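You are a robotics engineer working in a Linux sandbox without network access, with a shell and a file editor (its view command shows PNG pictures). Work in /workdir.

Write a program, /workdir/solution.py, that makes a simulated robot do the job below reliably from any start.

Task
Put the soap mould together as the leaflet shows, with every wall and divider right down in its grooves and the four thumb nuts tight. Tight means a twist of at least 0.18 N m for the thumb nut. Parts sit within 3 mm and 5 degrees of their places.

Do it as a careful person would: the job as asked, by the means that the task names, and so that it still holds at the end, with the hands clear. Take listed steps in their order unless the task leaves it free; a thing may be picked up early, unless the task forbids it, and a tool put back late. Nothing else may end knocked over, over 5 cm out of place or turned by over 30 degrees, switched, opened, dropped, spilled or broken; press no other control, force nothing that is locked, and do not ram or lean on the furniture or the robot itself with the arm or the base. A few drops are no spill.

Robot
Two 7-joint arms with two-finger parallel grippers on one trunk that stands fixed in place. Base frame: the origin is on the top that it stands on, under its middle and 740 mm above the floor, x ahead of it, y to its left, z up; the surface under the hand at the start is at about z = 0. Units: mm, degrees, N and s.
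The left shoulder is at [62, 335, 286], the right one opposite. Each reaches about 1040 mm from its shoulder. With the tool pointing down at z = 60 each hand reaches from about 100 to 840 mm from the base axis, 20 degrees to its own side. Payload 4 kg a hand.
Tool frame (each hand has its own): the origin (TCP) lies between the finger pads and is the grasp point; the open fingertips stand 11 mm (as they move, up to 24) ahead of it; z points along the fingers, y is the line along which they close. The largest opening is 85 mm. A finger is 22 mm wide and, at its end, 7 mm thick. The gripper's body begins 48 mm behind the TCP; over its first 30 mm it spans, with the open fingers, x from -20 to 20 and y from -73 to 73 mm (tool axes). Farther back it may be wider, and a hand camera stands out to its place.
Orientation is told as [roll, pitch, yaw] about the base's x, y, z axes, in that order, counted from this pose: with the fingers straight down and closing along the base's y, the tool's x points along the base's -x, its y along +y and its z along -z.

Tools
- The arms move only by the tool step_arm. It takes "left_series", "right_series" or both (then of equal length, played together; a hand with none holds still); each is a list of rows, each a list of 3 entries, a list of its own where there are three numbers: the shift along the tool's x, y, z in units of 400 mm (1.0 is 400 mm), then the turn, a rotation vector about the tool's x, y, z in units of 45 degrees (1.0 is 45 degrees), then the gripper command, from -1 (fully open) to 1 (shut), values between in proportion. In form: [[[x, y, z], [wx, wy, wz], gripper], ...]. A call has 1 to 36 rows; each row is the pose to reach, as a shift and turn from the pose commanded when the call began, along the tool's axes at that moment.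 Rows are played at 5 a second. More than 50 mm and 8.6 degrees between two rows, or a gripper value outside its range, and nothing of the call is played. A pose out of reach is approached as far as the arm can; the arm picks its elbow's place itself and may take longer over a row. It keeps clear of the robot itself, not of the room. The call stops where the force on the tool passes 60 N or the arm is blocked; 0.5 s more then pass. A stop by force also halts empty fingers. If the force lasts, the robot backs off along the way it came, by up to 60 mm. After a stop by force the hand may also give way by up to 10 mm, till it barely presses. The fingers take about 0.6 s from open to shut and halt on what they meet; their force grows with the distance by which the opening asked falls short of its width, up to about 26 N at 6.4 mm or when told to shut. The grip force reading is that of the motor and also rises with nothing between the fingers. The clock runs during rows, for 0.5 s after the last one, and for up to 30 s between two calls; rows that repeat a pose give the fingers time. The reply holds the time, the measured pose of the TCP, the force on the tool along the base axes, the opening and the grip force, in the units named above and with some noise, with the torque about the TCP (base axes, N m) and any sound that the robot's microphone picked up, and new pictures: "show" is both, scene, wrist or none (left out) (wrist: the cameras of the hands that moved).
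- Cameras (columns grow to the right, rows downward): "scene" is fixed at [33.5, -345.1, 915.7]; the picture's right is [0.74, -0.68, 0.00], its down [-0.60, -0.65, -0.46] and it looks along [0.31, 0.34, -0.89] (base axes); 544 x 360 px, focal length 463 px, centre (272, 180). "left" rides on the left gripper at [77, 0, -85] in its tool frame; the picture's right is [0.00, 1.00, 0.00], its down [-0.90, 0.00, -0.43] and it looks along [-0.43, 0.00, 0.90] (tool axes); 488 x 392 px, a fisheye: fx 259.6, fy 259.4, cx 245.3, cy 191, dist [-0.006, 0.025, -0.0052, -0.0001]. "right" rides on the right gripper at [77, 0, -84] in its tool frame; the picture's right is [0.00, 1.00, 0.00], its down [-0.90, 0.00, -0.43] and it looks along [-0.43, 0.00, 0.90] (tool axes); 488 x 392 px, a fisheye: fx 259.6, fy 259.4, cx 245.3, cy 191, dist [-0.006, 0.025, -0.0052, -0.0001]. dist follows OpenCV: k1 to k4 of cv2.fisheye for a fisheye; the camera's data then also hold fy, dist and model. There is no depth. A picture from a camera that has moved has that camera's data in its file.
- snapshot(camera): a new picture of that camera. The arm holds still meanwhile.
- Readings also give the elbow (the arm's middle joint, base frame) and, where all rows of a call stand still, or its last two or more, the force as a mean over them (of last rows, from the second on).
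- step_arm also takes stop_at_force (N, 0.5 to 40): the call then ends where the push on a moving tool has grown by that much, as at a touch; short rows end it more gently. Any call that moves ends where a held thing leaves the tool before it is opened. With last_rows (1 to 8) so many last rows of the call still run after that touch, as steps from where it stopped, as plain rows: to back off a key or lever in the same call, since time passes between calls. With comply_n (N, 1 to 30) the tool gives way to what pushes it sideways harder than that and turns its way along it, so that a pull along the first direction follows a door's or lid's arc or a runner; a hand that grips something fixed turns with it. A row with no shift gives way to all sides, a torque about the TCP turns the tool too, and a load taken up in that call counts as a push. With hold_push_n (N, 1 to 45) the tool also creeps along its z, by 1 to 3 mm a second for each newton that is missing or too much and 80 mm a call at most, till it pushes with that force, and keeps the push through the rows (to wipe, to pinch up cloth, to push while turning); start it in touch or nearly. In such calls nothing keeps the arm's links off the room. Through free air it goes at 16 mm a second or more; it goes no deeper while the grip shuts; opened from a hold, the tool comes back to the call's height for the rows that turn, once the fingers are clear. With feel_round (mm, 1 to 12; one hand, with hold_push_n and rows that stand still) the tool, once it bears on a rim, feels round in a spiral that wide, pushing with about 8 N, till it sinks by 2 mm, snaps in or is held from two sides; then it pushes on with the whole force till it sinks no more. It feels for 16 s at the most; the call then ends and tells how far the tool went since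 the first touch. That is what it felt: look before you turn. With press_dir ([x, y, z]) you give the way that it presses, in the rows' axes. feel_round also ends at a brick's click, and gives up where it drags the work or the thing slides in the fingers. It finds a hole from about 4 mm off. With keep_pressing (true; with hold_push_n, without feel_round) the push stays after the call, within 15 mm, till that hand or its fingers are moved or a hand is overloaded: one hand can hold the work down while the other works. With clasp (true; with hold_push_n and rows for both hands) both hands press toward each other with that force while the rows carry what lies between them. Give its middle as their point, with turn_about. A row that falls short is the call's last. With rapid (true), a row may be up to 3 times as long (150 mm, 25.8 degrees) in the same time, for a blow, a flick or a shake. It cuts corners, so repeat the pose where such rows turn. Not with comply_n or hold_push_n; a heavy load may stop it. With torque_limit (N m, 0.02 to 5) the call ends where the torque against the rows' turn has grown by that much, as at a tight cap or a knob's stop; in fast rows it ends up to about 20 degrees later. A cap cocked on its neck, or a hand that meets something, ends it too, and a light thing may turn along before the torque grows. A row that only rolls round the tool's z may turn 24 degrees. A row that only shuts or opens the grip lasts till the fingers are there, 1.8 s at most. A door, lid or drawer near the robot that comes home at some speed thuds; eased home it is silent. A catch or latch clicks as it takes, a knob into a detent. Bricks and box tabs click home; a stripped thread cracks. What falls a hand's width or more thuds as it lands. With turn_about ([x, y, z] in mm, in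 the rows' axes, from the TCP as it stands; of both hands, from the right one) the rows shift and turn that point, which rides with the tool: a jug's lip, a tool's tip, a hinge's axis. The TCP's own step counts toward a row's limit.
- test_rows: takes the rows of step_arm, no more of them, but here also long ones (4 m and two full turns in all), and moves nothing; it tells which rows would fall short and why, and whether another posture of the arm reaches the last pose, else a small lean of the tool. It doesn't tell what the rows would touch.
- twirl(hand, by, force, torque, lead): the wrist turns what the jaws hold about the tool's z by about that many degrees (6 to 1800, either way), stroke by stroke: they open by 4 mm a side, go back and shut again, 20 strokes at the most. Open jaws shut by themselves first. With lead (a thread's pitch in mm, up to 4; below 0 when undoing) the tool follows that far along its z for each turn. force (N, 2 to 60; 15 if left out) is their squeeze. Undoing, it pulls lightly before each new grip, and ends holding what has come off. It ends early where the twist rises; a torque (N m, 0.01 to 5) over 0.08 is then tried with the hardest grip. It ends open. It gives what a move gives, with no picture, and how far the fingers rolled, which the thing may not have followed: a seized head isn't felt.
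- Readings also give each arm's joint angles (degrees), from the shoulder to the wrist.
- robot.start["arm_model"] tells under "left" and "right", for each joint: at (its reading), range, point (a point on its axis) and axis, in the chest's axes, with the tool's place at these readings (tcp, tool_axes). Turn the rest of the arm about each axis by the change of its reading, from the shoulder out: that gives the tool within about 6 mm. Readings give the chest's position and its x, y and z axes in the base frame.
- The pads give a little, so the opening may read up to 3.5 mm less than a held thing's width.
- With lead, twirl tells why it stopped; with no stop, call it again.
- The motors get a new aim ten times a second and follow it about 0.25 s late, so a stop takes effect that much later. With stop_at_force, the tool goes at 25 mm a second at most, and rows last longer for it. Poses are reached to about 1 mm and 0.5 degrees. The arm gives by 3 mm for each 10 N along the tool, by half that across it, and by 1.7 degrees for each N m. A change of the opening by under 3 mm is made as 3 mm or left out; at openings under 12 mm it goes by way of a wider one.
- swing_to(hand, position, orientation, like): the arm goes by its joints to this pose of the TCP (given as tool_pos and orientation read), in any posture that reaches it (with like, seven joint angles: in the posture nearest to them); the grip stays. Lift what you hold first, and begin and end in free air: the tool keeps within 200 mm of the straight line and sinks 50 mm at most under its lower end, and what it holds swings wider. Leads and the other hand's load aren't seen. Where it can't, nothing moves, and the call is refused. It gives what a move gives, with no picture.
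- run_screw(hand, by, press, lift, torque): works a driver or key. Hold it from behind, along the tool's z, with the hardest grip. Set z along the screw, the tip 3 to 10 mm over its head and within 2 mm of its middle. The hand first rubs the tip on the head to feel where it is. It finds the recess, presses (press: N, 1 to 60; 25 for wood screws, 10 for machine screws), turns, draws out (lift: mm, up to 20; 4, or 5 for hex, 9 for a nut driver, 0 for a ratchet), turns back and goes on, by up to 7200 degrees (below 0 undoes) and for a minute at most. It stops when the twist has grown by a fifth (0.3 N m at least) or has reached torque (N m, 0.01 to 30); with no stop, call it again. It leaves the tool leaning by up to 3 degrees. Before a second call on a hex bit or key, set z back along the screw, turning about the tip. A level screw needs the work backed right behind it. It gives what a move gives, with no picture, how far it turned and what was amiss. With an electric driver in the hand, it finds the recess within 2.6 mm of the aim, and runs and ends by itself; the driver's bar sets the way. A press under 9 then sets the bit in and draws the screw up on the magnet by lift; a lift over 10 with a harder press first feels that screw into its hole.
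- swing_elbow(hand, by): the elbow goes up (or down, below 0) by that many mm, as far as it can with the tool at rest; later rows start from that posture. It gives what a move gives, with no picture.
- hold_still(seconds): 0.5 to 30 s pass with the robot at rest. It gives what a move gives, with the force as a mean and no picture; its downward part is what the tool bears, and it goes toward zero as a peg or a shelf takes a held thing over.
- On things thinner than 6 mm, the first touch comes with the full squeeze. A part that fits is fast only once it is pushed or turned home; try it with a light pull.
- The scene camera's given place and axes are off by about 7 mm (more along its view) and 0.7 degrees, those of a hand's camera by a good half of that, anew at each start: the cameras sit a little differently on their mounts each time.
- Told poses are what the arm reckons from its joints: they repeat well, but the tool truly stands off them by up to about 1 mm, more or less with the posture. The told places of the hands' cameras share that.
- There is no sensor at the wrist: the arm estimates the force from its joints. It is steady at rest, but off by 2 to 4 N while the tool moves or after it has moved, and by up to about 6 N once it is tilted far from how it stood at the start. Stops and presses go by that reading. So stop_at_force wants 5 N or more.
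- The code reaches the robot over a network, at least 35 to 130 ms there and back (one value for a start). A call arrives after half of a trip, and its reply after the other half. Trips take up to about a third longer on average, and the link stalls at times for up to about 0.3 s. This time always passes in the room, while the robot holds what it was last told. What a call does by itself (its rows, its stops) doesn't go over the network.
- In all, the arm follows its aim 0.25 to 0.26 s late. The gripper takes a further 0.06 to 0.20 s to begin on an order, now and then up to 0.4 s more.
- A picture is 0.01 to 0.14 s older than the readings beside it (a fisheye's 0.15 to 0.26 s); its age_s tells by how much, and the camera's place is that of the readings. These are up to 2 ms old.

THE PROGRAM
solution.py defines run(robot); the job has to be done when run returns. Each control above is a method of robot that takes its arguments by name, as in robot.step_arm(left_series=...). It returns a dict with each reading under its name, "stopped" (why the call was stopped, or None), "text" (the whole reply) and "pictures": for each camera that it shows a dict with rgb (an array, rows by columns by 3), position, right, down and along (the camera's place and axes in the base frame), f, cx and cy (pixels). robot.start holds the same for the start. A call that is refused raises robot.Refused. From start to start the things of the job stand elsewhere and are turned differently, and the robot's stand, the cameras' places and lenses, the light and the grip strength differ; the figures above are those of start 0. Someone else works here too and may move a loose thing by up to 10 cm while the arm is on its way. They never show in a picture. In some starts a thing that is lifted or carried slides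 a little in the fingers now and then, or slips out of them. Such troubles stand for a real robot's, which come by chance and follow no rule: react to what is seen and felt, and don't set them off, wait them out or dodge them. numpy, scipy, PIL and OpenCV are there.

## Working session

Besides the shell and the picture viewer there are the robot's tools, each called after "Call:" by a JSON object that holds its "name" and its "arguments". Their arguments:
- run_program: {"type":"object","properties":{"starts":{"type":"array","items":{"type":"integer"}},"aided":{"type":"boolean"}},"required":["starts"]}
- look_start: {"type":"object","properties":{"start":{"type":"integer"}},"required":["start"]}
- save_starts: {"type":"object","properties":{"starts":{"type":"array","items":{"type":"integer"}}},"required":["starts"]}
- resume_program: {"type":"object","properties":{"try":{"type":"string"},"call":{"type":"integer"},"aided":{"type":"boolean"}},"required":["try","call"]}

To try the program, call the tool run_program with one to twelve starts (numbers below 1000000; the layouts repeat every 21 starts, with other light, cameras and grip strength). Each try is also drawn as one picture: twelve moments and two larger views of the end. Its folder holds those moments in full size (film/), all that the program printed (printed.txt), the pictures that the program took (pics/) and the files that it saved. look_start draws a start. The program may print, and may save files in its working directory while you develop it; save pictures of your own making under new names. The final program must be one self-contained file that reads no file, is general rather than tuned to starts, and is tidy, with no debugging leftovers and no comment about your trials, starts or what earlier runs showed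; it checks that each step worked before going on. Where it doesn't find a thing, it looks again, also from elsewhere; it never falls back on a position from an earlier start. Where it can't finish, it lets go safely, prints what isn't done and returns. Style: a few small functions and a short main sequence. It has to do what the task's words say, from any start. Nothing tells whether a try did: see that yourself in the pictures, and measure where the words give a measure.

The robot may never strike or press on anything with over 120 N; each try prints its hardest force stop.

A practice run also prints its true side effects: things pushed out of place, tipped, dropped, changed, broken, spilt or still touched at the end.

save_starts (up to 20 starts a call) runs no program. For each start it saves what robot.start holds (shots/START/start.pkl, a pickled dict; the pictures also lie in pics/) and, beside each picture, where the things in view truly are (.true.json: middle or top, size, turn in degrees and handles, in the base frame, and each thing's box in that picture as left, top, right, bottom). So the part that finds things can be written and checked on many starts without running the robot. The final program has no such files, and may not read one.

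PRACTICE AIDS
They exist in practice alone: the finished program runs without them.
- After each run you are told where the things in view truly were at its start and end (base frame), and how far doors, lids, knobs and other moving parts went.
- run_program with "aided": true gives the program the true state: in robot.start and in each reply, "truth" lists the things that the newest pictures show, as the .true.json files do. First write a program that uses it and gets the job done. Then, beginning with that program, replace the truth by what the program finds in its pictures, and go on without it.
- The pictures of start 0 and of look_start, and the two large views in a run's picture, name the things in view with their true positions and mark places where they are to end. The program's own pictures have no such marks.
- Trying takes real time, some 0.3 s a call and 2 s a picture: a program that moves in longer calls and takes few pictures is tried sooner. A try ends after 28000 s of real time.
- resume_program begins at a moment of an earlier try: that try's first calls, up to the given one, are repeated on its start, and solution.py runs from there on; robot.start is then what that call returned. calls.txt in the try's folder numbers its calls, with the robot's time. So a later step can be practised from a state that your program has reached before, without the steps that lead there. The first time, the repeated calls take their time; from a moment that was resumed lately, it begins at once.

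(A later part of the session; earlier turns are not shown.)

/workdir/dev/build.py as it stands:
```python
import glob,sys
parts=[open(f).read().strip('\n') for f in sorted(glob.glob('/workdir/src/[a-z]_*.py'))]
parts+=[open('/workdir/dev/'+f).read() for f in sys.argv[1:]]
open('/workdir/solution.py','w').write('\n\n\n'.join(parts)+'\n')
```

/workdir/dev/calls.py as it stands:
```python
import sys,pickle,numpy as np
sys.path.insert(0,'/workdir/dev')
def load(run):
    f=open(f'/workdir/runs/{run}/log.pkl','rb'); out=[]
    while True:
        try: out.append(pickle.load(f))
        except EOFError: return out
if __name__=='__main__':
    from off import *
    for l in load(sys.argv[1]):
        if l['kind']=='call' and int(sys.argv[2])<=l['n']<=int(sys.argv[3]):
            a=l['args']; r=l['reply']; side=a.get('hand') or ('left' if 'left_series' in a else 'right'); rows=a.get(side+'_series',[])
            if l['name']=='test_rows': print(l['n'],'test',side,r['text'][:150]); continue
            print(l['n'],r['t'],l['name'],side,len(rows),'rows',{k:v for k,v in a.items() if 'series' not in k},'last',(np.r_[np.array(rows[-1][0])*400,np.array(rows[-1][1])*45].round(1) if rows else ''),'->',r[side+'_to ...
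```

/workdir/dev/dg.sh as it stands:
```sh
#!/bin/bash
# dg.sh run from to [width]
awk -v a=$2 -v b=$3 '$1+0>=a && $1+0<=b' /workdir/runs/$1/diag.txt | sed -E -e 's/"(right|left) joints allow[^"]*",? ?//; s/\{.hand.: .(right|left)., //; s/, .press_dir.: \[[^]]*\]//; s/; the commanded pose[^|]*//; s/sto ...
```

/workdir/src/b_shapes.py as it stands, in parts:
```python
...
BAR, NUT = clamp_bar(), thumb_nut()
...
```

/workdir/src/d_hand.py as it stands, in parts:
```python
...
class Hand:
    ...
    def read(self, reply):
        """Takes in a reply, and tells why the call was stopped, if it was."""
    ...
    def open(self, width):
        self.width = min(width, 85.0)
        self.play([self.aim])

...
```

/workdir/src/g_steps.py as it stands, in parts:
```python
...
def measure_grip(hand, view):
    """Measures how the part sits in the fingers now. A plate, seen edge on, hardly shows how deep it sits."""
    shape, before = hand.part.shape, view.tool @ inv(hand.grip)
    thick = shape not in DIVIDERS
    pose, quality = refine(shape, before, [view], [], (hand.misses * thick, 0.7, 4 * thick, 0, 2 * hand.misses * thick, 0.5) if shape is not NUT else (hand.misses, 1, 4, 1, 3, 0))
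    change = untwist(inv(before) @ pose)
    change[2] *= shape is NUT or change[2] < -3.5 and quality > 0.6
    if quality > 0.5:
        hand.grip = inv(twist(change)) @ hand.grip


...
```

```bash
cd /workdir; dev/dg.sh 014_start16 1 200 200
```

```text
 2 10.9 survey
 24 45.1 -> search base [5, 7] [414.9 141.3 27. 179.3 0. ] 0.15 cpu 2.9
 24 45.1 calibrate right
 32 63.7 -> calibrate [410.6 139. 27. -0. 0. ] T[-0.6 1. 0. ] dyaw 0 tilt 0
 32 63.7 calibrate left
 41 81.5 -> calibrate [409.9 140. 27. -0. 0. ] T[0.1 0. 0. ] dyaw 0 tilt 0
 41 81.5 -> search long wall [5, 7] [380.4 316.3 34. -0.1 0. ] 0.41 [379.9 370.4 34. 0.1 0. ] 0.38 cpu 4.9
 41 81.5 -> search end wall [5, 7] [ 302.8 -151.6 34. -180. 0. ] 0.51 [ 459.5 -151.2 34. 0.1 0. ] 0.51 cpu 5.5
 41 81.5 -> search long divider [5, 7] [ 380.2 425.2 30. -179.8 0. ] 0.48 cpu 2.4
 41 81.5 -> search short divider [5, 7] [350.2 480.6 30. 179.9 0. ] 0.58 [ 454.9 -206.6 30. -0.3 0. ] 0.51 [ 306.8 -206.6 30. -179.7 0. ] 0.47 cpu 6.7
 41 81.5 -> search clamp bar [5, 7] [ 359.9 -313.5 25. -179.9 0. ] 0.67 [ 360.8 -259.4 25. 0.1 0. ] 0.67 cpu 4.6
 41 81.5 -> search thumb nut [5, 7] [255.8 180.2 16.8 -22.3 2.5] 0.69 [255.1 50.3 16.2 63.8 4.4] 0.68 [255.5 245.3 16.7 -34.2 1.5] 0.66 [248. 98.9 16.7 106.8 3.2] 0.65 cpu 12.7
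 41 81.5 -> take_stock board [856.2 298.4 9. ] [382.7 95.3 4.5 89.4 0. ] mounts [ 0.3 5.1 -4.2 -0.4 0.3 -0.5] [ 4.9 0.5 -7.1 0.1 -0.7 0. ] rss 171 cpu 41.5
 41 81.5 install long wall 2 setbacks 0
 41 81.5 pick long wall [380.4 316.3 34. -0.1 0. ] 
 42 81.5 -> choose_pick left grip [ 0. 0. 16.8 0. 0. 180. ] roll -8 tilt 0
 46 118.9 -> refine long wall [44, 46] q 0.87 moved [-0.4 -0.3 0. 0. -0. -0.1] T[ 0. 0. -0.] dyaw 0 tilt 0
 46 118.9 -> relocate [380. 316. 34. -0.1 0. ] T[ 0. 0. -0.] dyaw 0 tilt 0 notches 77 other -137
 47 118.9 -> choose_pick left grip [ 0. 0. 16.8 0. 0. 180. ] roll -8 tilt 0
 50 125.5 -> grasp width 14.0 off [-0.2 0. 0. 0. -0. 0. ]
 53 127.8 put left [-71. 0. 19. -90. 0.] roll 50
 55 131.6 mould [55] q 1.00 moved [ 0.1 0.1 -0. ] T[ 0. -0.1 -0. ] dyaw 0 tilt 0
 55 131.6 -> refine long wall [55] q 0.94 moved [-0. -0.4 0.4 -0. 0. 0. ] T[ 0.2 0.3 -0.7] dyaw -0 tilt 0
 57 133.9 mould [57] q 0.99 moved [-0.1 -0.1 -0.1] T[ 0.1 0. -0. ] dyaw 0 tilt 0
 57 133.9 -> refine long wall [57] q 0.84 moved [-0. 0. 0.5 -0. 0. -0. ] T[ 0.8 -0.1 -0.3] dyaw -0 tilt 0
 61 143.4 left {'stop_at_force': 7} pos [339.0, 140.1, 62.7] F [0.7, -0.2, -1.4] w 14.0 | r4 TOUCH
 61 143.4 -> work_in -0.1
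 61 143.4 let go at [-71.2 -0.2 18.9 -90.1 0. ] F [0.7, -0.2, -1.4] w 14.0
 63 145.3 misfit
 67 149.6 mould [65, 67] q 0.84 moved [0.2 0.1 0. ] T[-0.1 -0.1 -0. ] dyaw 0 tilt 0
 67 149.6 -> refine long wall [65, 67] q 0.93 moved [ 0.4 0.2 0.2 0. -0. -0.1] T[-0.3 0.2 -0.2] dyaw 0 tilt 0
 67 149.6 -> misfit [ 0.4 0.2 0.2 0. -0. -0.1]
 67 149.6 install long wall 1 setbacks 0
 67 149.6 pick long wall [379.9 370.4 34. 0.1 0. ] 
 68 149.6 -> choose_pick left grip [ 0. 0. 16.8 0. 0. 180. ] roll 1 tilt 0
 72 156.9 -> refine long wall [70, 72] q 0.88 moved [ 0.1 -0.3 0. 0. -0. -0.1] T[ 0. -0.1 -0. ] dyaw 0 tilt 0
 72 156.9 -> relocate [380. 370.1 34. -0.1 0. ] T[ 0. -0.1 -0. ] dyaw 0 tilt 0 notches 77 other -135
 73 156.9 -> choose_pick left grip [ 0. 0. 16.8 0. 0. 180. ] roll 1 tilt 0
 76 163.4 -> grasp width 14.0 off [ 0.2 0. -0.2 0. -0. 0. ]
 79 165.7 put left [71. 0. 19. 90. 0.] roll -120
 81 169.7 mould [81] q 0.99 moved [-0.3 -0.6 -0.1] T[ 0.2 0.5 -0. ] dyaw 0 tilt 0
 81 169.7 -> refine long wall [81] q 0.79 moved [-0. -0.1 0.1 -0. 0. -0.2] T[-0.2 0.2 0.3] dyaw 0 tilt 1
 83 171.9 mould [83] q 0.99 moved [0.2 0.2 0. ] T[-0.1 0.3 -0. ] dyaw 0 tilt 0
 83 171.9 -> refine long wall [83] q 0.79 moved [-0. 0.4 -5.1 -0. -0. 0. ] T[0.3 0. 5.2] dyaw 0 tilt 0
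 87 181.5 -> work_in -5.1
 87 181.5 let go at [71.1 0.1 13.9 90. 0.1] F [-0.6, 0.3, 2.4] w 14.0
 89 183.4 misfit
 93 187.5 mould [91, 93] q 0.89 moved [-0. -0.1 -0. ] T[-0. 0.4 -0. ] dyaw 0 tilt 0
 93 187.5 -> refine long wall [91, 93] q 0.74 moved [ 0.9 -0.4 0.2 0. 0.1 0.1] T[ 0.6 -0.3 -0.2] dyaw 0 tilt 0
 93 187.5 -> misfit [ 0.9 -0.4 0.2 0. 0.1 0.1]
 94 191.9 END cpu 48 rss 171
```

```bash
cd /workdir && python3 - <<'E'
s=open('src/g_steps.py').read()
s=s.replace("change[2] *= shape is NUT or change[2] < -3.5 and quality > 0.6","change[2] *= shape is NUT or hand.misses > 0 and quality > 0.6")
open('src/g_steps.py','w').write(s)
E
grep -h "search base" runs/012_*/diag.txt | cut -c1-120; python3 dev/build.py log.py
```

```text
  22   41.0    -> search base [3, 5] [406.9 146.6  27.    0.7   0. ] 0.57 cpu 3.1
 213  403.7      -> search base [194, 196] [ 405.1  140.5   27.  -179.3    0. ] 0.32 cpu 4.4
  22   40.2    -> search base [3, 5] [409.5 135.   27.   -0.1   0. ] 0.69 cpu 2.8
  22   37.5    -> search base [3, 5] [409.6 136.2  27.  179.8   0. ] 0.29 cpu 3.2
  22   39.7    -> search base [3, 5] [406.5 139.7  27.   -0.2   0. ] 0.67 cpu 3.1
  22   41.5    -> search base [3, 5] [313.1 141.   27.    0.    0. ] 0.57 cpu 3.2
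  22   40.7    -> search base [3, 5] [ 406.3  144.1   27.  -179.3    0. ] 0.43 cpu 3.0
  22   38.7    -> search base [3, 5] [407.4 136.8  27.   -0.9   0. ] 0.33 cpu 3.0
```

Call:
{"name": "run_program", "arguments": {"starts": [0,1,3,4,5,7,13,18,20,34], "aided": true}}

```text
start 0: the program ran to its end; ended at 506 s after 266 calls; force stops 0; side effects: none; picture: runs/015_start0/film.png
truly, at the start (base frame, mm): mould base middle [405.0, 139.0, 53.0], turned -89.0 degrees; long wall middle [372.0, 369.0, 34.0], turned 1.0 degrees; end wall middle [301.0, -152.0, 34.0], turned -179.0 degrees; clamp bar middle [360.0, -259.0, 25.0], turned -89.0 degrees; long wall middle [373.0, 315.0, 34.0], turned 1.0 degrees; end wall middle [457.0, -150.0, 34.0], turned 1.0 degrees; clamp bar middle [361.0, -313.0, 25.0], turned -89.0 degrees; long divider middle [371.0, 424.0, 30.0], turned 1.0 degrees; short divider middle [306.0, -207.0, 30.0], turned 1.0 degrees; short divider middle [454.0, -205.0, 30.0], turned 1.0 degrees; short divider middle [340.0, 478.0, 30.0], turned 1.0 degrees; thumb nut middle [208.0, 270.0, 13.0], turned 98.0 degrees; thumb nut middle [249.0, 177.0, 17.0], turned -89.0 degrees; thumb nut middle [255.0, 129.0, 17.0], turned 116.0 degrees; thumb nut middle [251.0, 47.0, 17.0], turned -89.0 degrees; mould leaflet middle [649.0, 119.0, 133.0], turned -91.0 degrees
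truly, at the end (base frame, mm): mould base middle [404.0, 140.0, 53.0], turned -89.0 degrees; long wall middle [333.0, 139.0, 46.0], turned -89.0 degrees; end wall middle [402.0, 244.0, 46.0], turned -179.0 degrees; clamp bar middle [360.0, -259.0, 25.0], turned -89.0 degrees; long wall middle [479.0, 141.0, 47.0], turned 91.0 degrees; end wall middle [405.0, 36.0, 46.0], turned 1.0 degrees; clamp bar middle [361.0, -313.0, 25.0], turned -89.0 degrees; long divider middle [404.0, 140.0, 48.0], turned -89.0 degrees; short divider middle [306.0, -207.0, 30.0], turned 1.0 degrees; short divider middle [410.0, 91.0, 72.0], turned 10.0 degrees; short divider middle [403.0, 190.0, 48.0], turned 1.0 degrees; thumb nut middle [208.0, 270.0, 13.0], turned 98.0 degrees; thumb nut middle [249.0, 177.0, 17.0], turned -89.0 degrees; thumb nut middle [255.0, 129.0, 17.0], turned 116.0 degrees; thumb nut middle [251.0, 47.0, 17.0], turned -89.0 degrees; blue t-shirt middle [161.0, 672.0, 37.0], its own corners (two of the hem, then the upper outer ends) [[143.0, 630.0, 8.0], [148.0, 696.0, 7.0], [143.0, 763.0, 7.0], [204.0, 617.0, 7.0]], the middle of its top edge [171.0, 711.0, 42.0], 20% lying open
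Setback: the short divider is not right down
Setback: a short divider slipped out of the fingers
Setback: no hand can get at the short divider
Setback: no hand can get at the short divider
Setback: no hand can get at the short divider
Setback: no hand can get at the short divider
Setback: no hand can get at the short divider
Setback: no hand can get at the short divider
Setback: no hand can get at the short divider
Setback: no hand can get at the short divider
Setback: no hand can get at the short divider
Setback: no hand can get at the short divider
Not done. Still to fit: 2 x short divider, 2 x clamp bar, 4 x thumb nut - nuts still to tighten: 4

start 1: the program ran to its end; ended at 982 s after 551 calls; force stops 0; side effects: none; picture: runs/015_start1/film.png
truly, at the start (base frame, mm): mould base middle [410.0, 140.0, 53.0], turned -90.0 degrees; long wall middle [380.0, 370.0, 34.0], turned 0.0 degrees; end wall middle [302.0, -150.0, 34.0], turned -180.0 degrees; clamp bar middle [360.0, -258.0, 25.0], turned -90.0 degrees; long wall middle [380.0, 316.0, 34.0], turned 0.0 degrees; end wall middle [458.0, -150.0, 34.0], turned 0.0 degrees; clamp bar middle [360.0, -312.0, 25.0], turned -90.0 degrees; long divider middle [380.0, 425.0, 30.0], turned 0.0 degrees; short divider middle [306.0, -205.0, 30.0], turned 0.0 degrees; short divider middle [454.0, -205.0, 30.0], turned 0.0 degrees; short divider middle [350.0, 480.0, 30.0], turned 0.0 degrees; thumb nut middle [255.0, 245.0, 17.0], turned -90.0 degrees; thumb nut middle [265.0, 188.0, 17.0], turned 88.0 degrees; thumb nut middle [255.0, 115.0, 17.0], turned -90.0 degrees; thumb nut middle [255.0, 50.0, 17.0], turned -90.0 degrees; mould leaflet middle [643.0, 125.0, 133.0], turned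 -90.0 degrees
truly, at the end (base frame, mm): mould base middle [410.0, 140.0, 53.0], turned -90.0 degrees; long wall middle [481.0, 140.0, 46.0], turned 90.0 degrees; end wall middle [410.0, 244.0, 46.0], turned 180.0 degrees; clamp bar middle [411.0, 35.0, 81.0], turned -90.0 degrees; long wall middle [335.0, 140.0, 47.0], turned -90.0 degrees; end wall middle [411.0, 36.0, 46.0], turned 0.0 degrees; clamp bar middle [410.0, 243.0, 78.0], turned -90.0 degrees; long divider middle [410.0, 140.0, 48.0], turned -90.0 degrees; short divider middle [410.0, 90.0, 48.0], turned 0.0 degrees; short divider middle [410.0, 140.0, 48.0], turned 0.0 degrees; short divider middle [410.0, 190.0, 48.0], turned 0.0 degrees; thumb nut middle [255.0, 245.0, 17.0], turned -90.0 degrees; thumb nut middle [265.0, 188.0, 17.0], turned 88.0 degrees; thumb nut middle [255.0, 115.0, 17.0], turned -90.0 degrees; thumb nut middle [316.0, 36.0, 92.0], turned -98.0 degrees; mould board middle [380.0, 95.0, 11.0], turned -90.0 degrees
Setback: the short divider is not right down
Setback: the short divider is not right down
Setback: the short divider is not right down
Setback: the short divider does not show clearly
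Setback: the short divider is not right down
Setback: the right hand did not get where it should
Setback: the right hand did not get where it should
Setback: the right hand did not get where it should
Setback: the right hand did not get where it should
Setback: the right hand did not get where it should
Setback: the right hand did not get where it should
Setback: the right hand did not get where it should
Setback: the right hand did not get where it should
Setback: the right hand did not get where it should
Setback: the right hand did not get where it should
Setback: the right hand did not get where it should
Setback: the right hand did not get where it should
Not done. Still to fit: 4 x thumb nut - nuts still to tighten: 4
Setback: the right hand did not get where it should
Setback: the right hand did not get where it should
Setback: the right hand did not get where it should
Setback: the right hand did not get where it should

start 3: the program ran to its end; ended at 800 s after 432 calls; force stops 0; side effects: mould nut1 is still touched; picture: runs/015_start3/film.png
truly, at the start (base frame, mm): mould base middle [310.0, 140.0, 53.0], turned -90.0 degrees; long wall middle [280.0, 370.0, 34.0], turned 0.0 degrees; end wall middle [202.0, -150.0, 34.0], turned 180.0 degrees; clamp bar middle [260.0, -258.0, 25.0], turned -90.0 degrees; long wall middle [280.0, 316.0, 34.0], turned 0.0 degrees; end wall middle [358.0, -150.0, 34.0], turned 0.0 degrees; clamp bar middle [260.0, -312.0, 25.0], turned -90.0 degrees; long divider middle [280.0, 425.0, 30.0], turned 0.0 degrees; short divider middle [206.0, -205.0, 30.0], turned 0.0 degrees; short divider middle [354.0, -205.0, 30.0], turned 0.0 degrees; short divider middle [250.0, 480.0, 30.0], turned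 0.0 degrees; thumb nut middle [121.0, 259.0, 12.0], turned 93.0 degrees; thumb nut middle [142.0, 208.0, 17.0], turned -108.0 degrees; thumb nut middle [121.0, 117.0, 12.0], turned 85.0 degrees; thumb nut middle [132.0, 57.0, 17.0], turned 22.0 degrees; mould leaflet middle [548.0, 163.0, 133.0], turned -90.0 degrees
truly, at the end (base frame, mm): mould base middle [309.0, 140.0, 53.0], turned -90.0 degrees; long wall middle [238.0, 140.0, 46.0], turned -90.0 degrees; end wall middle [310.0, 244.0, 46.0], turned 180.0 degrees; clamp bar middle [310.0, 243.0, 77.0], turned -90.0 degrees; long wall middle [381.0, 139.0, 46.0], turned 90.0 degrees; end wall middle [309.0, 36.0, 46.0], turned 0.0 degrees; clamp bar middle [309.0, 36.0, 77.0], turned -90.0 degrees; long divider middle [309.0, 140.0, 48.0], turned -90.0 degrees; short divider middle [309.0, 140.0, 48.0], turned 0.0 degrees; short divider middle [309.0, 89.0, 48.0], turned 0.0 degrees; short divider middle [310.0, 190.0, 48.0], turned 0.0 degrees; thumb nut middle [121.0, 260.0, 40.0], turned 89.0 degrees; thumb nut middle [142.0, 208.0, 17.0], turned -108.0 degrees; thumb nut middle [120.0, 117.0, 11.0], turned 81.0 degrees; thumb nut middle [214.0, 37.0, 92.0], turned 38.0 degrees; mould board middle [280.0, 95.0, 11.0], turned -90.0 degrees
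Setback: the right hand did not get where it should
Setback: the right hand did not get where it should
Setback: the right hand did not get where it should
Setback: the right hand did not get where it should
Setback: the right hand did not get where it should
Setback: the right hand did not get where it should
Setback: the right hand did not get where it should
Setback: the right hand did not get where it should
Setback: the right hand did not get where it should
Setback: the right hand did not get where it should
Setback: the right hand did not get where it should
Setback: the right hand did not get where it should
Not done. Still to fit: 3 x thumb nut - nuts still to tighten: 4
Setback: there is no place to set the thumb nut down
Setback: the right hand did not get where it should
Setback: the right hand did not get where it should
Setback: the right hand did not get where it should

start 4: the program ran to its end; ended at 1870 s after 865 calls; force stops 0; side effects: none; picture: runs/015_start4/film.png
truly, at the start (base frame, mm): mould base middle [310.0, 140.0, 53.0], turned -90.0 degrees; long wall middle [264.0, 379.0, 34.0], turned 6.0 degrees; end wall middle [202.0, -150.0, 34.0], turned 180.0 degrees; clamp bar middle [260.0, -258.0, 25.0], turned -90.0 degrees; long wall middle [280.0, 316.0, 34.0], turned 0.0 degrees; end wall middle [358.0, -150.0, 34.0], turned 0.0 degrees; clamp bar middle [260.0, -312.0, 25.0], turned -90.0 degrees; long divider middle [280.0, 425.0, 30.0], turned 0.0 degrees; short divider middle [206.0, -205.0, 30.0], turned 0.0 degrees; short divider middle [354.0, -205.0, 30.0], turned 0.0 degrees; short divider middle [250.0, 480.0, 30.0], turned 0.0 degrees; thumb nut middle [155.0, 245.0, 17.0], turned -90.0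 degrees; thumb nut middle [122.0, 184.0, 12.0], turned 131.0 degrees; thumb nut middle [170.0, 118.0, 17.0], turned -102.0 degrees; thumb nut middle [131.0, 58.0, 17.0], turned 27.0 degrees; mould leaflet middle [545.0, 95.0, 133.0], turned -90.0 degrees
truly, at the end (base frame, mm): mould base middle [309.0, 140.0, 53.0], turned -90.0 degrees; long wall middle [380.0, 140.0, 46.0], turned 90.0 degrees; end wall middle [309.0, 244.0, 46.0], turned 180.0 degrees; clamp bar middle [309.0, 37.0, 77.0], turned 90.0 degrees; long wall middle [238.0, 140.0, 46.0], turned -90.0 degrees; end wall middle [309.0, 36.0, 46.0], turned 0.0 degrees; clamp bar middle [310.0, 243.0, 77.0], turned -90.0 degrees; long divider middle [309.0, 140.0, 48.0], turned -90.0 degrees; short divider middle [309.0, 90.0, 48.0], turned 0.0 degrees; short divider middle [309.0, 140.0, 48.0], turned 0.0 degrees; short divider middle [309.0, 190.0, 48.0], turned 0.0 degrees; thumb nut middle [215.0, 244.0, 91.0], turned 50.0 degrees; thumb nut middle [120.0, 185.0, 11.0], turned 136.0 degrees; thumb nut middle [215.0, 36.0, 92.0], turned 37.0 degrees; thumb nut middle [403.0, 36.0, 92.0], turned -8.0 degrees; mould leaflet middle [545.0, 95.0, 133.0], turned -90.0 degrees
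Setback: the short divider is not in its place
Setback: the short divider is not right down
Setback: the short divider is not right down
Setback: the short divider is not right down
Setback: the short divider is not right down
Setback: the short divider is not right down
Setback: the short divider is not right down
Setback: the left hand did not get where it should
Setback: the left hand did not get where it should
Setback: the left hand did not get where it should
Setback: the left hand did not get where it should
Setback: the left hand did not get where it should
Setback: the left hand did not get where it should
Setback: the left hand did not get where it should
Setback: the left hand did not get where it should
Setback: the short divider is not right down
Setback: the short divider does not show clearly
Setback: the thumb nut has not gone down its thread
Setback: the right hand did not get where it should
Setback: the right hand did not get where it should
Setback: the right hand did not get where it should
Setback: the right hand did not get where it should
Setback: the right hand did not get where it should
Setback: the right hand did not get where it should
Setback: the right hand did not get where it should
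Setback: the right hand did not get where it should
Setback: the right hand did not get where it should
Setback: the right hand did not get where it should
Setback: the right hand did not get where it should
Setback: the right hand did not get where it should
Not done. Still to fit: 2 x thumb nut - nuts still to tighten: 4
Setback: the right hand did not get where it should
Setback: the right hand did not get where it should
Setback: the right hand did not get where it should
Setback: the right hand did not get where it should

start 5: the program ran to its end; ended at 866 s after 417 calls; force stops 0; side effects: none; picture: runs/015_start5/film.png
truly, at the start (base frame, mm): mould base middle [410.0, 140.0, 53.0], turned -90.0 degrees; long wall middle [380.0, 370.0, 34.0], turned 0.0 degrees; end wall middle [302.0, -150.0, 34.0], turned 180.0 degrees; clamp bar middle [360.0, -258.0, 25.0], turned -90.0 degrees; long wall middle [380.0, 316.0, 34.0], turned 0.0 degrees; end wall middle [458.0, -150.0, 34.0], turned 0.0 degrees; clamp bar middle [360.0, -312.0, 25.0], turned -90.0 degrees; long divider middle [380.0, 425.0, 30.0], turned 0.0 degrees; short divider middle [306.0, -205.0, 30.0], turned 0.0 degrees; short divider middle [454.0, -205.0, 30.0], turned 0.0 degrees; short divider middle [350.0, 480.0, 30.0], turned 0.0 degrees; thumb nut middle [255.0, 245.0, 17.0], turned -90.0 degrees; thumb nut middle [255.0, 180.0, 17.0], turned -90.0 degrees; thumb nut middle [221.0, 96.0, 11.0], turned 149.0 degrees; thumb nut middle [234.0, 39.0, 17.0], turned -136.0 degrees; mould leaflet middle [645.0, 95.0, 133.0], turned -90.0 degrees
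truly, at the end (base frame, mm): mould base middle [409.0, 139.0, 53.0], turned -90.0 degrees; long wall middle [480.0, 139.0, 46.0], turned 90.0 degrees; end wall middle [409.0, 243.0, 46.0], turned -180.0 degrees; clamp bar middle [409.0, 243.0, 77.0], turned -90.0 degrees; long wall middle [338.0, 139.0, 46.0], turned -90.0 degrees; end wall middle [409.0, 35.0, 46.0], turned 0.0 degrees; clamp bar middle [409.0, 36.0, 77.0], turned -90.0 degrees; long divider middle [409.0, 139.0, 48.0], turned -90.0 degrees; short divider middle [409.0, 89.0, 48.0], turned 0.0 degrees; short divider middle [409.0, 139.0, 48.0], turned 0.0 degrees; short divider middle [409.0, 189.0, 48.0], turned 0.0 degrees; thumb nut middle [255.0, 245.0, 17.0], turned -90.0 degrees; thumb nut middle [255.0, 180.0, 17.0], turned -90.0 degrees; thumb nut middle [220.0, 96.0, 11.0], turned 151.0 degrees; thumb nut middle [315.0, 35.0, 92.0], turned -143.0 degrees; mould board middle [380.0, 95.0, 11.0], turned -90.0 degrees
Setback: the left hand did not get where it should
Setback: the short divider is not where it was
Setback: the right hand did not get where it should
Setback: the right hand did not get where it should
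Setback: the right hand did not get where it should
Setback: the right hand did not get where it should
Setback: the right hand did not get where it should
Setback: the right hand did not get where it should
Setback: the right hand did not get where it should
Setback: the right hand did not get where it should
Setback: the right hand did not get where it should
Setback: the right hand did not get where it should
Setback: the right hand did not get where it should
Setback: the right hand did not get where it should
Not done. Still to fit: 4 x thumb nut - nuts still to tighten: 4
Setback: the right hand did not get where it should
Setback: the right hand did not get where it should
Setback: the right hand did not get where it should
Setback: the right hand did not get where it should

start 7: the program ran to its end; ended at 759 s after 416 calls; force stops 0; side effects: none; picture: runs/015_start7/film.png
truly, at the start (base frame, mm): mould base middle [403.0, 141.0, 53.0], turned -90.0 degrees; long wall middle [372.0, 371.0, 34.0], turned 0.0 degrees; end wall middle [297.0, -149.0, 34.0], turned -180.0 degrees; clamp bar middle [356.0, -257.0, 25.0], turned -90.0 degrees; long wall middle [372.0, 317.0, 34.0], turned 0.0 degrees; end wall middle [453.0, -148.0, 34.0], turned 0.0 degrees; clamp bar middle [356.0, -311.0, 25.0], turned -90.0 degrees; long divider middle [372.0, 426.0, 30.0], turned 0.0 degrees; short divider middle [302.0, -204.0, 30.0], turned 0.0 degrees; short divider middle [450.0, -203.0, 30.0], turned 0.0 degrees; short divider middle [341.0, 481.0, 30.0], turned 0.0 degrees; thumb nut middle [226.0, 245.0, 17.0], turned 124.0 degrees; thumb nut middle [248.0, 180.0, 17.0], turned -90.0 degrees; thumb nut middle [231.0, 111.0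, 17.0], turned -177.0 degrees; thumb nut middle [249.0, 50.0, 17.0], turned -90.0 degrees; mould leaflet middle [645.0, 82.0, 133.0], turned -89.0 degrees
truly, at the end (base frame, mm): mould base middle [404.0, 141.0, 53.0], turned -90.0 degrees; long wall middle [328.0, 141.0, 47.0], turned -90.0 degrees; end wall middle [404.0, 246.0, 46.0], turned -180.0 degrees; clamp bar middle [404.0, 245.0, 78.0], turned -89.0 degrees; long wall middle [476.0, 142.0, 46.0], turned 90.0 degrees; end wall middle [405.0, 38.0, 46.0], turned 0.0 degrees; clamp bar middle [404.0, 37.0, 78.0], turned -89.0 degrees; long divider middle [405.0, 142.0, 48.0], turned -90.0 degrees; short divider middle [405.0, 92.0, 48.0], turned 0.0 degrees; short divider middle [406.0, 142.0, 51.0], turned 0.0 degrees; short divider middle [404.0, 192.0, 48.0], turned 0.0 degrees; thumb nut middle [226.0, 245.0, 17.0], turned 124.0 degrees; thumb nut middle [248.0, 180.0, 17.0], turned -90.0 degrees; thumb nut middle [231.0, 111.0, 17.0], turned -177.0 degrees; thumb nut middle [249.0, 50.0, 17.0], turned -90.0 degrees; blue t-shirt middle [161.0, 672.0, 37.0], its own corners (two of the hem, then the upper outer ends) [[143.0, 630.0, 8.0], [148.0, 696.0, 7.0], [143.0, 763.0, 7.0], [204.0, 617.0, 7.0]], the middle of its top edge [171.0, 711.0, 42.0], 20% lying open
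Setback: the mould was not where it had been
Setback: a short divider slipped out of the fingers
Setback: the short divider is not where it was
Setback: the mould was not where it had been
Setback: the clamp bar is not where it was
Setback: no hand can get at the clamp bar
Setback: no hand can get at the clamp bar
Setback: no hand can get at the clamp bar
Setback: no hand can get at the clamp bar
Setback: no hand can get at the clamp bar
Setback: no hand can get at the clamp bar
Setback: no hand can get at the clamp bar
Setback: no hand can get at the clamp bar
Setback: no hand can get at the clamp bar
Setback: no hand can get at the clamp bar
Not done. Still to fit: 1 x clamp bar, 4 x thumb nut - nuts still to tighten: 4

start 13: the program ran to its end; ended at 1910 s after 688 calls; force stops 0; side effects: none; picture: runs/015_start13/film.png
truly, at the start (base frame, mm): mould base middle [410.0, 140.0, 53.0], turned -90.0 degrees; long wall middle [380.0, 370.0, 34.0], turned 0.0 degrees; end wall middle [302.0, -150.0, 34.0], turned 180.0 degrees; clamp bar middle [360.0, -258.0, 25.0], turned -90.0 degrees; long wall middle [380.0, 316.0, 34.0], turned 0.0 degrees; end wall middle [458.0, -150.0, 34.0], turned 0.0 degrees; clamp bar middle [360.0, -312.0, 25.0], turned -90.0 degrees; long divider middle [380.0, 425.0, 30.0], turned 0.0 degrees; short divider middle [306.0, -205.0, 30.0], turned 0.0 degrees; short divider middle [454.0, -205.0, 30.0], turned 0.0 degrees; short divider middle [350.0, 480.0, 30.0], turned 0.0 degrees; thumb nut middle [238.0, 230.0, 17.0], turned -107.0 degrees; thumb nut middle [255.0, 180.0, 17.0], turned -90.0 degrees; thumb nut middle [255.0, 115.0, 17.0], turned -90.0 degrees; thumb nut middle [255.0, 50.0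, 17.0], turned -90.0 degrees; mould board middle [380.0, 95.0, 11.0], turned -90.0 degrees
truly, at the end (base frame, mm): mould base middle [410.0, 141.0, 53.0], turned -90.0 degrees; long wall middle [481.0, 140.0, 46.0], turned 90.0 degrees; end wall middle [410.0, 245.0, 46.0], turned 179.0 degrees; clamp bar middle [410.0, 245.0, 77.0], turned -91.0 degrees; long wall middle [339.0, 142.0, 46.0], turned -90.0 degrees; end wall middle [409.0, 37.0, 46.0], turned 0.0 degrees; clamp bar middle [409.0, 38.0, 77.0], turned -90.0 degrees; long divider middle [409.0, 141.0, 48.0], turned -90.0 degrees; short divider middle [409.0, 141.0, 48.0], turned -1.0 degrees; short divider middle [409.0, 91.0, 48.0], turned -1.0 degrees; short divider middle [410.0, 191.0, 48.0], turned -1.0 degrees; thumb nut middle [317.0, 245.0, 91.0], turned -110.0 degrees; thumb nut middle [503.0, 36.0, 91.0], turned -120.0 degrees; thumb nut middle [505.0, 244.0, 91.0], turned 164.0 degrees; thumb nut middle [315.0, 37.0, 91.0], turned -119.0 degrees; blue t-shirt middle [161.0, 672.0, 37.0], its own corners (two of the hem, then the upper outer ends) [[143.0, 630.0, 8.0], [148.0, 696.0, 7.0], [143.0, 763.0, 7.0], [204.0, 617.0, 7.0]], the middle of its top edge [171.0, 711.0, 42.0], 20% lying open
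Setback: a long divider slipped out of the fingers
Setback: the short divider is not right down
Setback: the short divider is not in its place
Setback: the short divider is not right down
Setback: a thumb nut slipped out of the fingers
Setback: the right hand did not get where it should
Setback: the right hand did not get where it should
Setback: the right hand did not get where it should
Setback: the right hand did not get where it should
Setback: the right hand did not get where it should
Setback: the right hand did not get where it should
Setback: the right hand did not get where it should
The mould is together and its nuts are tight.

start 18: the program ran to its end; ended at 796 s after 413 calls; force stops 0; side effects: mould nut1 is still touched; picture: runs/015_start18/film.png
truly, at the start (base frame, mm): mould base middle [310.0, 140.0, 53.0], turned -90.0 degrees; long wall middle [280.0, 370.0, 34.0], turned 0.0 degrees; end wall middle [202.0, -150.0, 34.0], turned 180.0 degrees; clamp bar middle [260.0, -258.0, 25.0], turned -90.0 degrees; long wall middle [280.0, 316.0, 34.0], turned 0.0 degrees; end wall middle [358.0, -150.0, 34.0], turned 0.0 degrees; clamp bar middle [260.0, -312.0, 25.0], turned -90.0 degrees; long divider middle [280.0, 425.0, 30.0], turned 0.0 degrees; short divider middle [206.0, -205.0, 30.0], turned 0.0 degrees; short divider middle [354.0, -205.0, 30.0], turned 0.0 degrees; short divider middle [250.0, 480.0, 30.0], turned 0.0 degrees; thumb nut middle [121.0, 232.0, 12.0], turned 50.0 degrees; thumb nut middle [155.0, 180.0, 17.0], turned -90.0 degrees; thumb nut middle [121.0, 120.0, 10.0], turned 23.0 degrees; thumb nut middle [155.0, 50.0, 17.0], turned -90.0 degrees; mould leaflet middle [545.0, 95.0,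 133.0], turned -90.0 degrees
truly, at the end (base frame, mm): mould base middle [309.0, 140.0, 53.0], turned -90.0 degrees; long wall middle [381.0, 140.0, 46.0], turned 90.0 degrees; end wall middle [311.0, 244.0, 46.0], turned 179.0 degrees; clamp bar middle [311.0, 244.0, 77.0], turned -91.0 degrees; long wall middle [238.0, 141.0, 46.0], turned -90.0 degrees; end wall middle [310.0, 36.0, 46.0], turned 0.0 degrees; clamp bar middle [308.0, 35.0, 77.0], turned -90.0 degrees; long divider middle [310.0, 141.0, 48.0], turned -90.0 degrees; short divider middle [310.0, 141.0, 48.0], turned 180.0 degrees; short divider middle [310.0, 90.0, 48.0], turned -1.0 degrees; short divider middle [310.0, 190.0, 48.0], turned -1.0 degrees; thumb nut middle [119.0, 231.0, 114.0], turned 50.0 degrees; thumb nut middle [155.0, 180.0, 17.0], turned -90.0 degrees; thumb nut middle [215.0, 37.0, 92.0], turned 52.0 degrees; thumb nut middle [155.0, 50.0, 17.0], turned -90.0 degrees; mould board middle [280.0, 95.0, 11.0], turned -90.0 degrees
Setback: the right hand did not get where it should
Setback: the right hand did not get where it should
Setback: the right hand did not get where it should
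Setback: the right hand did not get where it should
Setback: the right hand did not get where it should
Setback: the right hand did not get where it should
Setback: the right hand did not get where it should
Setback: the right hand did not get where it should
Setback: the right hand did not get where it should
Setback: the right hand did not get where it should
Setback: the right hand did not get where it should
Setback: the right hand did not get where it should
Not done. Still to fit: 3 x thumb nut - nuts still to tighten: 4
Setback: there is no place to set the thumb nut down
Setback: the right hand did not get where it should
Setback: the right hand did not get where it should
Setback: the right hand did not get where it should

start 20: the program ran to its end; ended at 746 s after 430 calls; force stops 1, the hardest at 60 N; side effects: none; picture: runs/015_start20/film.png
truly, at the start (base frame, mm): mould base middle [310.0, 140.0, 53.0], turned -90.0 degrees; long wall middle [280.0, 370.0, 34.0], turned 0.0 degrees; end wall middle [202.0, -150.0, 34.0], turned 180.0 degrees; clamp bar middle [260.0, -258.0, 25.0], turned -90.0 degrees; long wall middle [280.0, 316.0, 34.0], turned 0.0 degrees; end wall middle [358.0, -150.0, 34.0], turned 0.0 degrees; clamp bar middle [260.0, -312.0, 25.0], turned -90.0 degrees; long divider middle [280.0, 425.0, 30.0], turned 0.0 degrees; short divider middle [206.0, -205.0, 30.0], turned 0.0 degrees; short divider middle [354.0, -205.0, 30.0], turned 0.0 degrees; short divider middle [250.0, 480.0, 30.0], turned 0.0 degrees; thumb nut middle [155.0, 245.0, 17.0], turned -90.0 degrees; thumb nut middle [134.0, 170.0, 17.0], turned 33.0 degrees; thumb nut middle [121.0, 105.0, 11.0], turned -159.0 degrees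; thumb nut middle [155.0, 50.0, 17.0], turned -90.0 degrees; mould leaflet middle [545.0, 95.0, 133.0], turned -90.0 degrees
truly, at the end (base frame, mm): mould base middle [310.0, 140.0, 53.0], turned -90.0 degrees; long wall middle [239.0, 140.0, 46.0], turned -90.0 degrees; end wall middle [311.0, 244.0, 46.0], turned 180.0 degrees; clamp bar middle [260.0, -258.0, 25.0], turned -90.0 degrees; long wall middle [383.0, 139.0, 46.0], turned 90.0 degrees; end wall middle [311.0, 36.0, 46.0], turned 0.0 degrees; clamp bar middle [260.0, -312.0, 25.0], turned -90.0 degrees; long divider middle [311.0, 139.0, 48.0], turned -90.0 degrees; short divider middle [206.0, -205.0, 30.0], turned 0.0 degrees; short divider middle [311.0, 139.0, 69.0], turned 180.0 degrees; short divider middle [311.0, 189.0, 48.0], turned 0.0 degrees; thumb nut middle [155.0, 245.0, 17.0], turned -90.0 degrees; thumb nut middle [134.0, 170.0, 17.0], turned 33.0 degrees; thumb nut middle [120.0, 106.0, 11.0], turned -156.0 degrees; thumb nut middle [155.0, 50.0, 17.0], turned -90.0 degrees; mould leaflet middle [545.0, 95.0, 133.0], turned -90.0 degrees
Setback: the short divider is not in its place
Setback: the short divider is not in its place
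Setback: the short divider is not right down
Setback: the fingers did not get round the short divider
Setback: the right hand did not get where it should
Setback: the right hand did not get where it should
Setback: the right hand did not get where it should
Setback: the right hand did not get where it should
Setback: the right hand did not get where it should
Setback: the right hand did not get where it should
Setback: the short divider is not right down
Setback: the short divider does not show clearly
Not done. Still to fit: 2 x short divider, 2 x clamp bar, 4 x thumb nut - nuts still to tighten: 4

start 34: the program ran to its end; ended at 963 s after 424 calls; force stops 0; side effects: none; picture: runs/015_start34/film.png
truly, at the start (base frame, mm): mould base middle [410.0, 140.0, 53.0], turned -90.0 degrees; long wall middle [380.0, 370.0, 34.0], turned 0.0 degrees; end wall middle [302.0, -150.0, 34.0], turned -180.0 degrees; clamp bar middle [360.0, -258.0, 25.0], turned -90.0 degrees; long wall middle [380.0, 316.0, 34.0], turned 0.0 degrees; end wall middle [458.0, -150.0, 34.0], turned 0.0 degrees; clamp bar middle [360.0, -312.0, 25.0], turned -90.0 degrees; long divider middle [380.0, 425.0, 30.0], turned 0.0 degrees; short divider middle [306.0, -205.0, 30.0], turned 0.0 degrees; short divider middle [454.0, -205.0, 30.0], turned 0.0 degrees; short divider middle [350.0, 480.0, 30.0], turned 0.0 degrees; thumb nut middle [238.0, 230.0, 17.0], turned -107.0 degrees; thumb nut middle [255.0, 180.0, 17.0], turned -90.0 degrees; thumb nut middle [255.0, 115.0, 17.0], turned -90.0 degrees; thumb nut middle [255.0, 50.0, 17.0], turned -90.0 degrees; mould board middle [380.0, 95.0, 11.0], turned -90.0 degrees
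truly, at the end (base frame, mm): mould base middle [420.0, 135.0, 53.0], turned -86.0 degrees; long wall middle [491.0, 140.0, 46.0], turned 94.0 degrees; end wall middle [412.0, 239.0, 46.0], turned -176.0 degrees; clamp bar middle [413.0, 238.0, 77.0], turned -86.0 degrees; long wall middle [349.0, 130.0, 46.0], turned -86.0 degrees; end wall middle [427.0, 31.0, 46.0], turned 4.0 degrees; clamp bar middle [428.0, 31.0, 77.0], turned -87.0 degrees; long divider middle [420.0, 135.0, 48.0], turned -86.0 degrees; short divider middle [420.0, 135.0, 48.0], turned 4.0 degrees; short divider middle [424.0, 85.0, 48.0], turned 4.0 degrees; short divider middle [417.0, 185.0, 48.0], turned 4.0 degrees; thumb nut middle [319.0, 232.0, 92.0], turned -123.0 degrees; thumb nut middle [255.0, 180.0, 17.0], turned -90.0 degrees; thumb nut middle [255.0, 115.0, 17.0], turned -90.0 degrees; thumb nut middle [334.0, 24.0, 92.0], turned -118.0 degrees; mould board middle [380.0, 95.0, 11.0], turned -90.0 degrees
Setback: the right hand did not get where it should
Setback: the right hand did not get where it should
Setback: the right hand did not get where it should
Setback: the right hand did not get where it should
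Setback: the right hand did not get where it should
Setback: the right hand did not get where it should
Setback: the right hand did not get where it should
Setback: the right hand did not get where it should
Setback: the right hand did not get where it should
Setback: the right hand did not get where it should
Setback: the right hand did not get where it should
Setback: the right hand did not get where it should
Setback: the right hand did not get where it should
Setback: the right hand did not get where it should
Setback: the right hand did not get where it should
Setback: the right hand did not get where it should
Setback: the right hand did not get where it should
Not done. Still to fit: 3 x thumb nut - nuts still to tighten: 4
Setback: the right hand did not get where it should
Setback: the right hand did not get where it should
Setback: the right hand did not get where it should
Setback: the right hand did not get where it should
```

```bash
cd /workdir; grep -n "MISHAP" runs/015_start5/diag.txt | head -4; dev/dg.sh 015_start5 368 402 260 | tail -32
```

```text
71: 117  260.4      MISHAP in put the left hand did not get where it should
138: 203  419.7      MISHAP in relocate the short divider is not where it was
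273: 389  853.8      MISHAP in misfit the right hand did not get where it should
276: 391  854.7    MISHAP in start_nut the right hand did not get where it should
 376 695.5 mould [374, 376] q 0.89 moved [-1.1 -0.1 -0. ] T[-0.6 -1. -0. ] dyaw -0 tilt 0
 376 695.5 -> refine thumb nut [374, 376] q 0.95 moved [-0.3 0.6 0.5 0.3 -0.9 0. ] T[-0.9 -0.2 -0.5] dyaw 0 tilt 0
 376 695.5 -> misfit [-0.3 0.6 0.5 0.3 -0.9 0. ]
 377 695.5 misfit
 381 702.3 mould [379, 381] q 0.83 moved [ 0.8 -0.2 0. ] T[-1.4 -0.9 -0. ] dyaw -0 tilt 0
 381 702.3 -> refine thumb nut [379, 381] q 0.95 moved [ 0.1 0.3 -0. -0.7 -1.5 -0. ] T[-1.5 -0.4 0. ] dyaw 0 tilt 0
 381 702.3 -> misfit [ 0.1 0.3 -0. -0.7 -1.5 -0. ]
 383 754.4 twirl right 'by': np.float64(600.0), 'lead': 1.0, 'torque': 0.3} pos [314.1, 35.6, 113.9] F [0.0, -0.7, 0.2] w 38.8 | None | ['fingers rolled: 600.0', 'strokes: 5']
 384 801.2 twirl right 'by': np.float64(600.0), 'lead': 1.0, 'torque': 0.3} pos [314.5, 35.3, 112.0] F [-0.6, 2.1, 1.0] w 38.8 | None | ['fingers rolled: 600.0', 'strokes: 5']
 385 848.2 twirl right 'by': np.float64(600.0), 'lead': 1.0, 'torque': 0.3} pos [315.0, 36.0, 110.2] F [-0.1, 1.1, 0.5] w 38.8 | None | ['fingers rolled: 600.0', 'strokes: 5']
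 386 849.2 misfit
 389 853.8 MISHAP in misfit the right hand did not get where it should
 389 853.8 start_nut 4
 390 853.8 test_rows right right hand would fall short: row 1, 2, 3, 4, 5, 6, 7, 8, 9, 10, 11, 12, 13, 14 (row 1: joint 6, 7 at its end (1 is at the shoulder
 391 854.7 MISHAP in start_nut the right hand did not get where it should
 391 854.7 start_nut 4
 392 854.7 test_rows right right hand would fall short: row 1, 2, 3, 4, 5, 6, 7, 8, 9, 10, 11, 12 (row 1: joint 6, 7 at its end (1 is at the shoulder); short
 393 855.5 MISHAP in start_nut the right hand did not get where it should
 393 855.5 start_nut 4
 394 855.5 test_rows right right hand would fall short: row 1, 2, 3, 4, 5, 6, 7, 8, 9, 10, 11, 12, 13, 14 (row 1: joint 6, 7 at its end (1 is at the shoulder
 395 856.4 MISHAP in start_nut the right hand did not get where it should
 395 856.4 start_nut 4
 396 856.4 test_rows right right hand would fall short: row 1, 2, 3, 4, 5, 6, 7, 8, 9, 10, 11, 12 (row 1: joint 6, 7 at its end (1 is at the shoulder); short
 397 857.2 MISHAP in start_nut the right hand did not get where it should
 397 857.2 start_nut 4
 398 857.2 test_rows right right hand would fall short: row 1, 2, 3, 4, 5, 6, 7, 8, 9, 10, 11, 12, 13, 14, 15, 16, 17, 18 (row 1: joint 6, 7 at its end (1 is
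 399 857.2 test_rows right right hand would fall short: row 1, 2, 3, 4, 5, 6, 7 (row 1: joint 6, 7 at its end (1 is at the shoulder); short by 8.0 mm and 6.0
 400 858.1 MISHAP in start_nut the right hand did not get where it should
 400 858.1 start_nut 4
 401 858.1 test_rows right right hand would fall short: row 1, 2, 3, 4, 5, 6, 7, 8, 9, 10, 11, 12, 13, 14 (row 1: joint 6, 7 at its end (1 is at the shoulder
 402 858.9 MISHAP in start_nut the right hand did not get where it should
 402 858.9 start_nut 4
```

```bash
cd /workdir && python3 dev/calls.py 015_start5 381 391 j | cut -c1-300; for s in 1 3 4 13 18 34; do echo == $s; grep -B3 -m1 -A1 "MISHAP in .* right hand did not" runs/015_start$s/diag.txt | sed -E 's/ +/ /g' | cut -c1-200; done
```

```text
381 702.3 step_arm right 1 rows {'show': 'wrist'} last [ 0. -0.  0. -0.  0. -0.] -> [316.1, 36.4, 174.7] [-0.2, -0.1, -119.9] w 38.4 F [-0.5, 1.0, 0.0] J [ 19.  40. -59.  96.  37.  66. -28.] ["right joints allow a turn about the tool's z of: [240.0, -230.0]"]
382 707.1 step_arm right 16 rows {'stop_at_force': 9} last [-0.   1.  60.1 -0.1  0.1 -0. ] -> [316.8, 35.9, 114.8] [0.1, 0.2, -119.9] w 38.4 F [-2.1, 1.7, 0.0] J [ 22.  44. -54. 101.  42.  57. -32.] ["right joints allow a turn about the tool's z of: [240.0, -230.0]"]
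383 754.4 twirl right 0 rows {'hand': 'right', 'by': np.float64(600.0), 'lead': 1.0, 'torque': 0.3} last  -> [314.1, 35.6, 113.9] [-0.3, 0.3, 179.8] w 38.8 F [0.0, -0.7, 0.2] J [ 64.  32.  13. 104. -10.  45. -46.] ['fingers rolled: 600.0', 'strokes: 5']
384 801.2 twirl right 0 rows {'hand': 'right', 'by': np.float64(600.0), 'lead': 1.0, 'torque': 0.3} last  -> [314.5, 35.3, 112.0] [-1.1, 0.1, 119.9] w 38.8 F [-0.6, 2.1, 1.0] J [ 74.  33.  27. 105. -19.  46. -97.] ['fingers rolled: 600.0', 'strokes: 5']
385 848.2 twirl right 0 rows {'hand': 'right', 'by': np.float64(600.0), 'lead': 1.0, 'torque': 0.3} last  -> [315.0, 36.0, 110.2] [-1.5, -0.8, 59.6] w 38.8 F [-0.1, 1.1, 0.5] J [  84.   36.   42.  105.  -30.   49. -148.] ['fingers rolled: 600.0', 'strokes: 5']
386 849.2 step_arm right 2 rows {} last [ -0.6  -1.2 -45.   -0.    0.   -0. ] -> [315.6, 35.5, 155.4] [-1.5, -0.9, 59.7] w 38.8 F [-1.8, -0.2, -0.6] J [  86.   32.   45.  102.  -26.   55. -151.] ["right joints allow a turn about the tool's z of: [60.0, -360.0]"]
387 852.3 step_arm right 24 rows {} last [ -1.6 -47.5 -43.2   1.3   2.4 179.5] -> [330.4, 25.8, 184.2] [0.1, -1.0, -8.2] w 38.8 F [-1.8, 0.7, 0.7] J [  93.   81.  121.   99.  -74.  118. -176.] ['right hand out of reach, approached as far as the arm can: row 11 (row 11: joint 6, 7 at its end (1 is at
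388 853.0 step_arm right 1 rows {'show': 'wrist'} last [ 0. -0.  0.  0.  0. -0.] -> [330.4, 25.7, 184.3] [0.1, -0.9, -8.2] w 38.8 F [-1.9, 0.6, 0.6] J [  93.   80.  121.   99.  -74.  118. -175.] ["right joints allow a turn about the tool's z of: [0.0, -360.0]"]
389 853.8 step_arm right 16 rows {} last [ 15.2   7.8   9.3   1.    0.5 111.7] -> [330.4, 23.7, 183.8] [0.1, -0.9, -8.7] w 38.8 F [-2.2, 0.8, 0.9] J [  93.   80.  121.  100.  -74.  117. -176.] ['right hand out of reach, approached as far as the arm can: row 1 (row 1: joint 6, 7 at its end (1 is at t
390 test right right hand would fall short: row 1, 2, 3, 4, 5, 6, 7, 8, 9, 10, 11, 12, 13, 14 (row 1: joint 6, 7 at its end (1 is at the shoulder); short by 2.0 mm a
391 854.7 step_arm right 23 rows {} last [-123.7 -470.5  -95.1    1.4   -0.   171.3] -> [330.8, 19.5, 184.1] [0.6, -0.5, -9.7] w 38.8 F [-3.1, 0.7, -0.1] J [  93.   80.  121.  100.  -74.  117. -175.] ['right hand out of reach, approached as far as the arm can: row 1 (row 1: joint 6, 7 at its end (1 
== 1
 520 916.9 twirl right {'hand': 'right', 'by': np.float64(600.0), 'lead': 1.0, 'torque': 0.3} pos [316.3, 35.9, 110.9] F [-1.7, 0.9, -0.6] M [-0.18, -0.06, -0.03] w 38.9 | None | ['fingers rolled: 600
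 521 964.3 twirl right {'hand': 'right', 'by': np.float64(600.0), 'lead': 1.0, 'torque': 0.3} pos [316.4, 36.2, 108.8] F [-0.2, 0.5, -1.5] M [-0.15, 0.16, -0.05] w 38.9 | None | ['fingers rolled: 600.
 522 965.2 misfit
 525 969.8 MISHAP in misfit the right hand did not get where it should
 525 969.8 start_nut 4
== 3
 372 773.1 test_rows right right hand would fall short: row 5, 6, 7, 8, 9, 10, 11, 12, 13, 14, 15, 16, 17, 18, 19, 20, 21, 22, 23, 24, 25, 26, 27, 28, 29, 30
 373 773.1 -> choose_pick right grip [14.6 0. 17.1 0. 45. 0. ] roll -66 tilt 17
 376 780.3 -> grasp width 26.0 off [0.6 0. 0.2 0. 0.2 0. ]
 378 782.1 MISHAP in pick the right hand did not get where it should
 389 791.1 set_down right
== 4
 835 1805.7 twirl right {'hand': 'right', 'by': np.float64(600.0), 'lead': 1.0, 'torque': 0.3} pos [402.8, 35.7, 111.0] F [1.9, -0.2, 0.7] M [0.16, 0.29, 0.14] w 39.2 | None | ['hardest press of base,
 836 1852.5 twirl right {'hand': 'right', 'by': np.float64(600.0), 'lead': 1.0, 'torque': 0.3} pos [402.4, 35.8, 109.5] F [2.2, -0.6, -0.6] M [0.16, 0.23, 0.09] w 39.2 | None | ['hardest press of base
 837 1853.5 misfit
 840 1857.8 MISHAP in misfit the right hand did not get where it should
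 840 1857.8 start_nut 2
== 13
 487 909.2 twirl right {'hand': 'right', 'by': np.float64(600.0), 'lead': 1.0, 'torque': 0.3} pos [315.0, 36.1, 111.7] F [0.0, -0.5, -0.8] M [0.03, -0.15, -0.03] w 38.8 | None | ['fingers rolled: 600.
 488 956.3 twirl right {'hand': 'right', 'by': np.float64(600.0), 'lead': 1.0, 'torque': 0.3} pos [314.9, 36.1, 109.1] F [1.0, -1.2, -0.4] M [0.17, -0.1, 0.04] w 38.8 | None | ['fingers rolled: 600.0'
 489 957.3 misfit
 492 961.8 MISHAP in misfit the right hand did not get where it should
 492 961.8 start_nut 4
== 18
 353 767.8 -> relocate [117.7 231.3 12.9 6.5 37.4] TRUE d=[ 2.3 0.7 -1.9] dyaw 0 tilt 40
 354 767.8 -> choose_pick right grip [ 7.6 0. 15.6 0. 30. 0. ] roll -70 tilt 9
 357 774.7 -> grasp width 27.5 off [-0.5 0. 0.1 0. 0.1 0. ]
 359 777.0 MISHAP in pick the right hand did not get where it should
 370 786.2 set_down right
== 34
 335 666.8 twirl right {'hand': 'right', 'by': np.float64(600.0), 'lead': 1.0, 'torque': 0.3} pos [314.6, 35.8, 113.2] F [-2.1, 1.8, 1.7] M [-0.24, -0.23, -0.04] w 39.3 | None | ['fingers rolled: 600.
 336 714.9 twirl right {'hand': 'right', 'by': np.float64(600.0), 'lead': 1.0, 'torque': 0.3} pos [314.4, 35.7, 112.6] F [-2.2, 1.2, 1.9] M [-0.08, -0.44, 0.04] w 39.3 | None | ['fingers rolled: 600.0
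 337 715.8 misfit
 340 720.4 MISHAP in misfit the right hand did not get where it should
 340 720.4 start_nut 4
```

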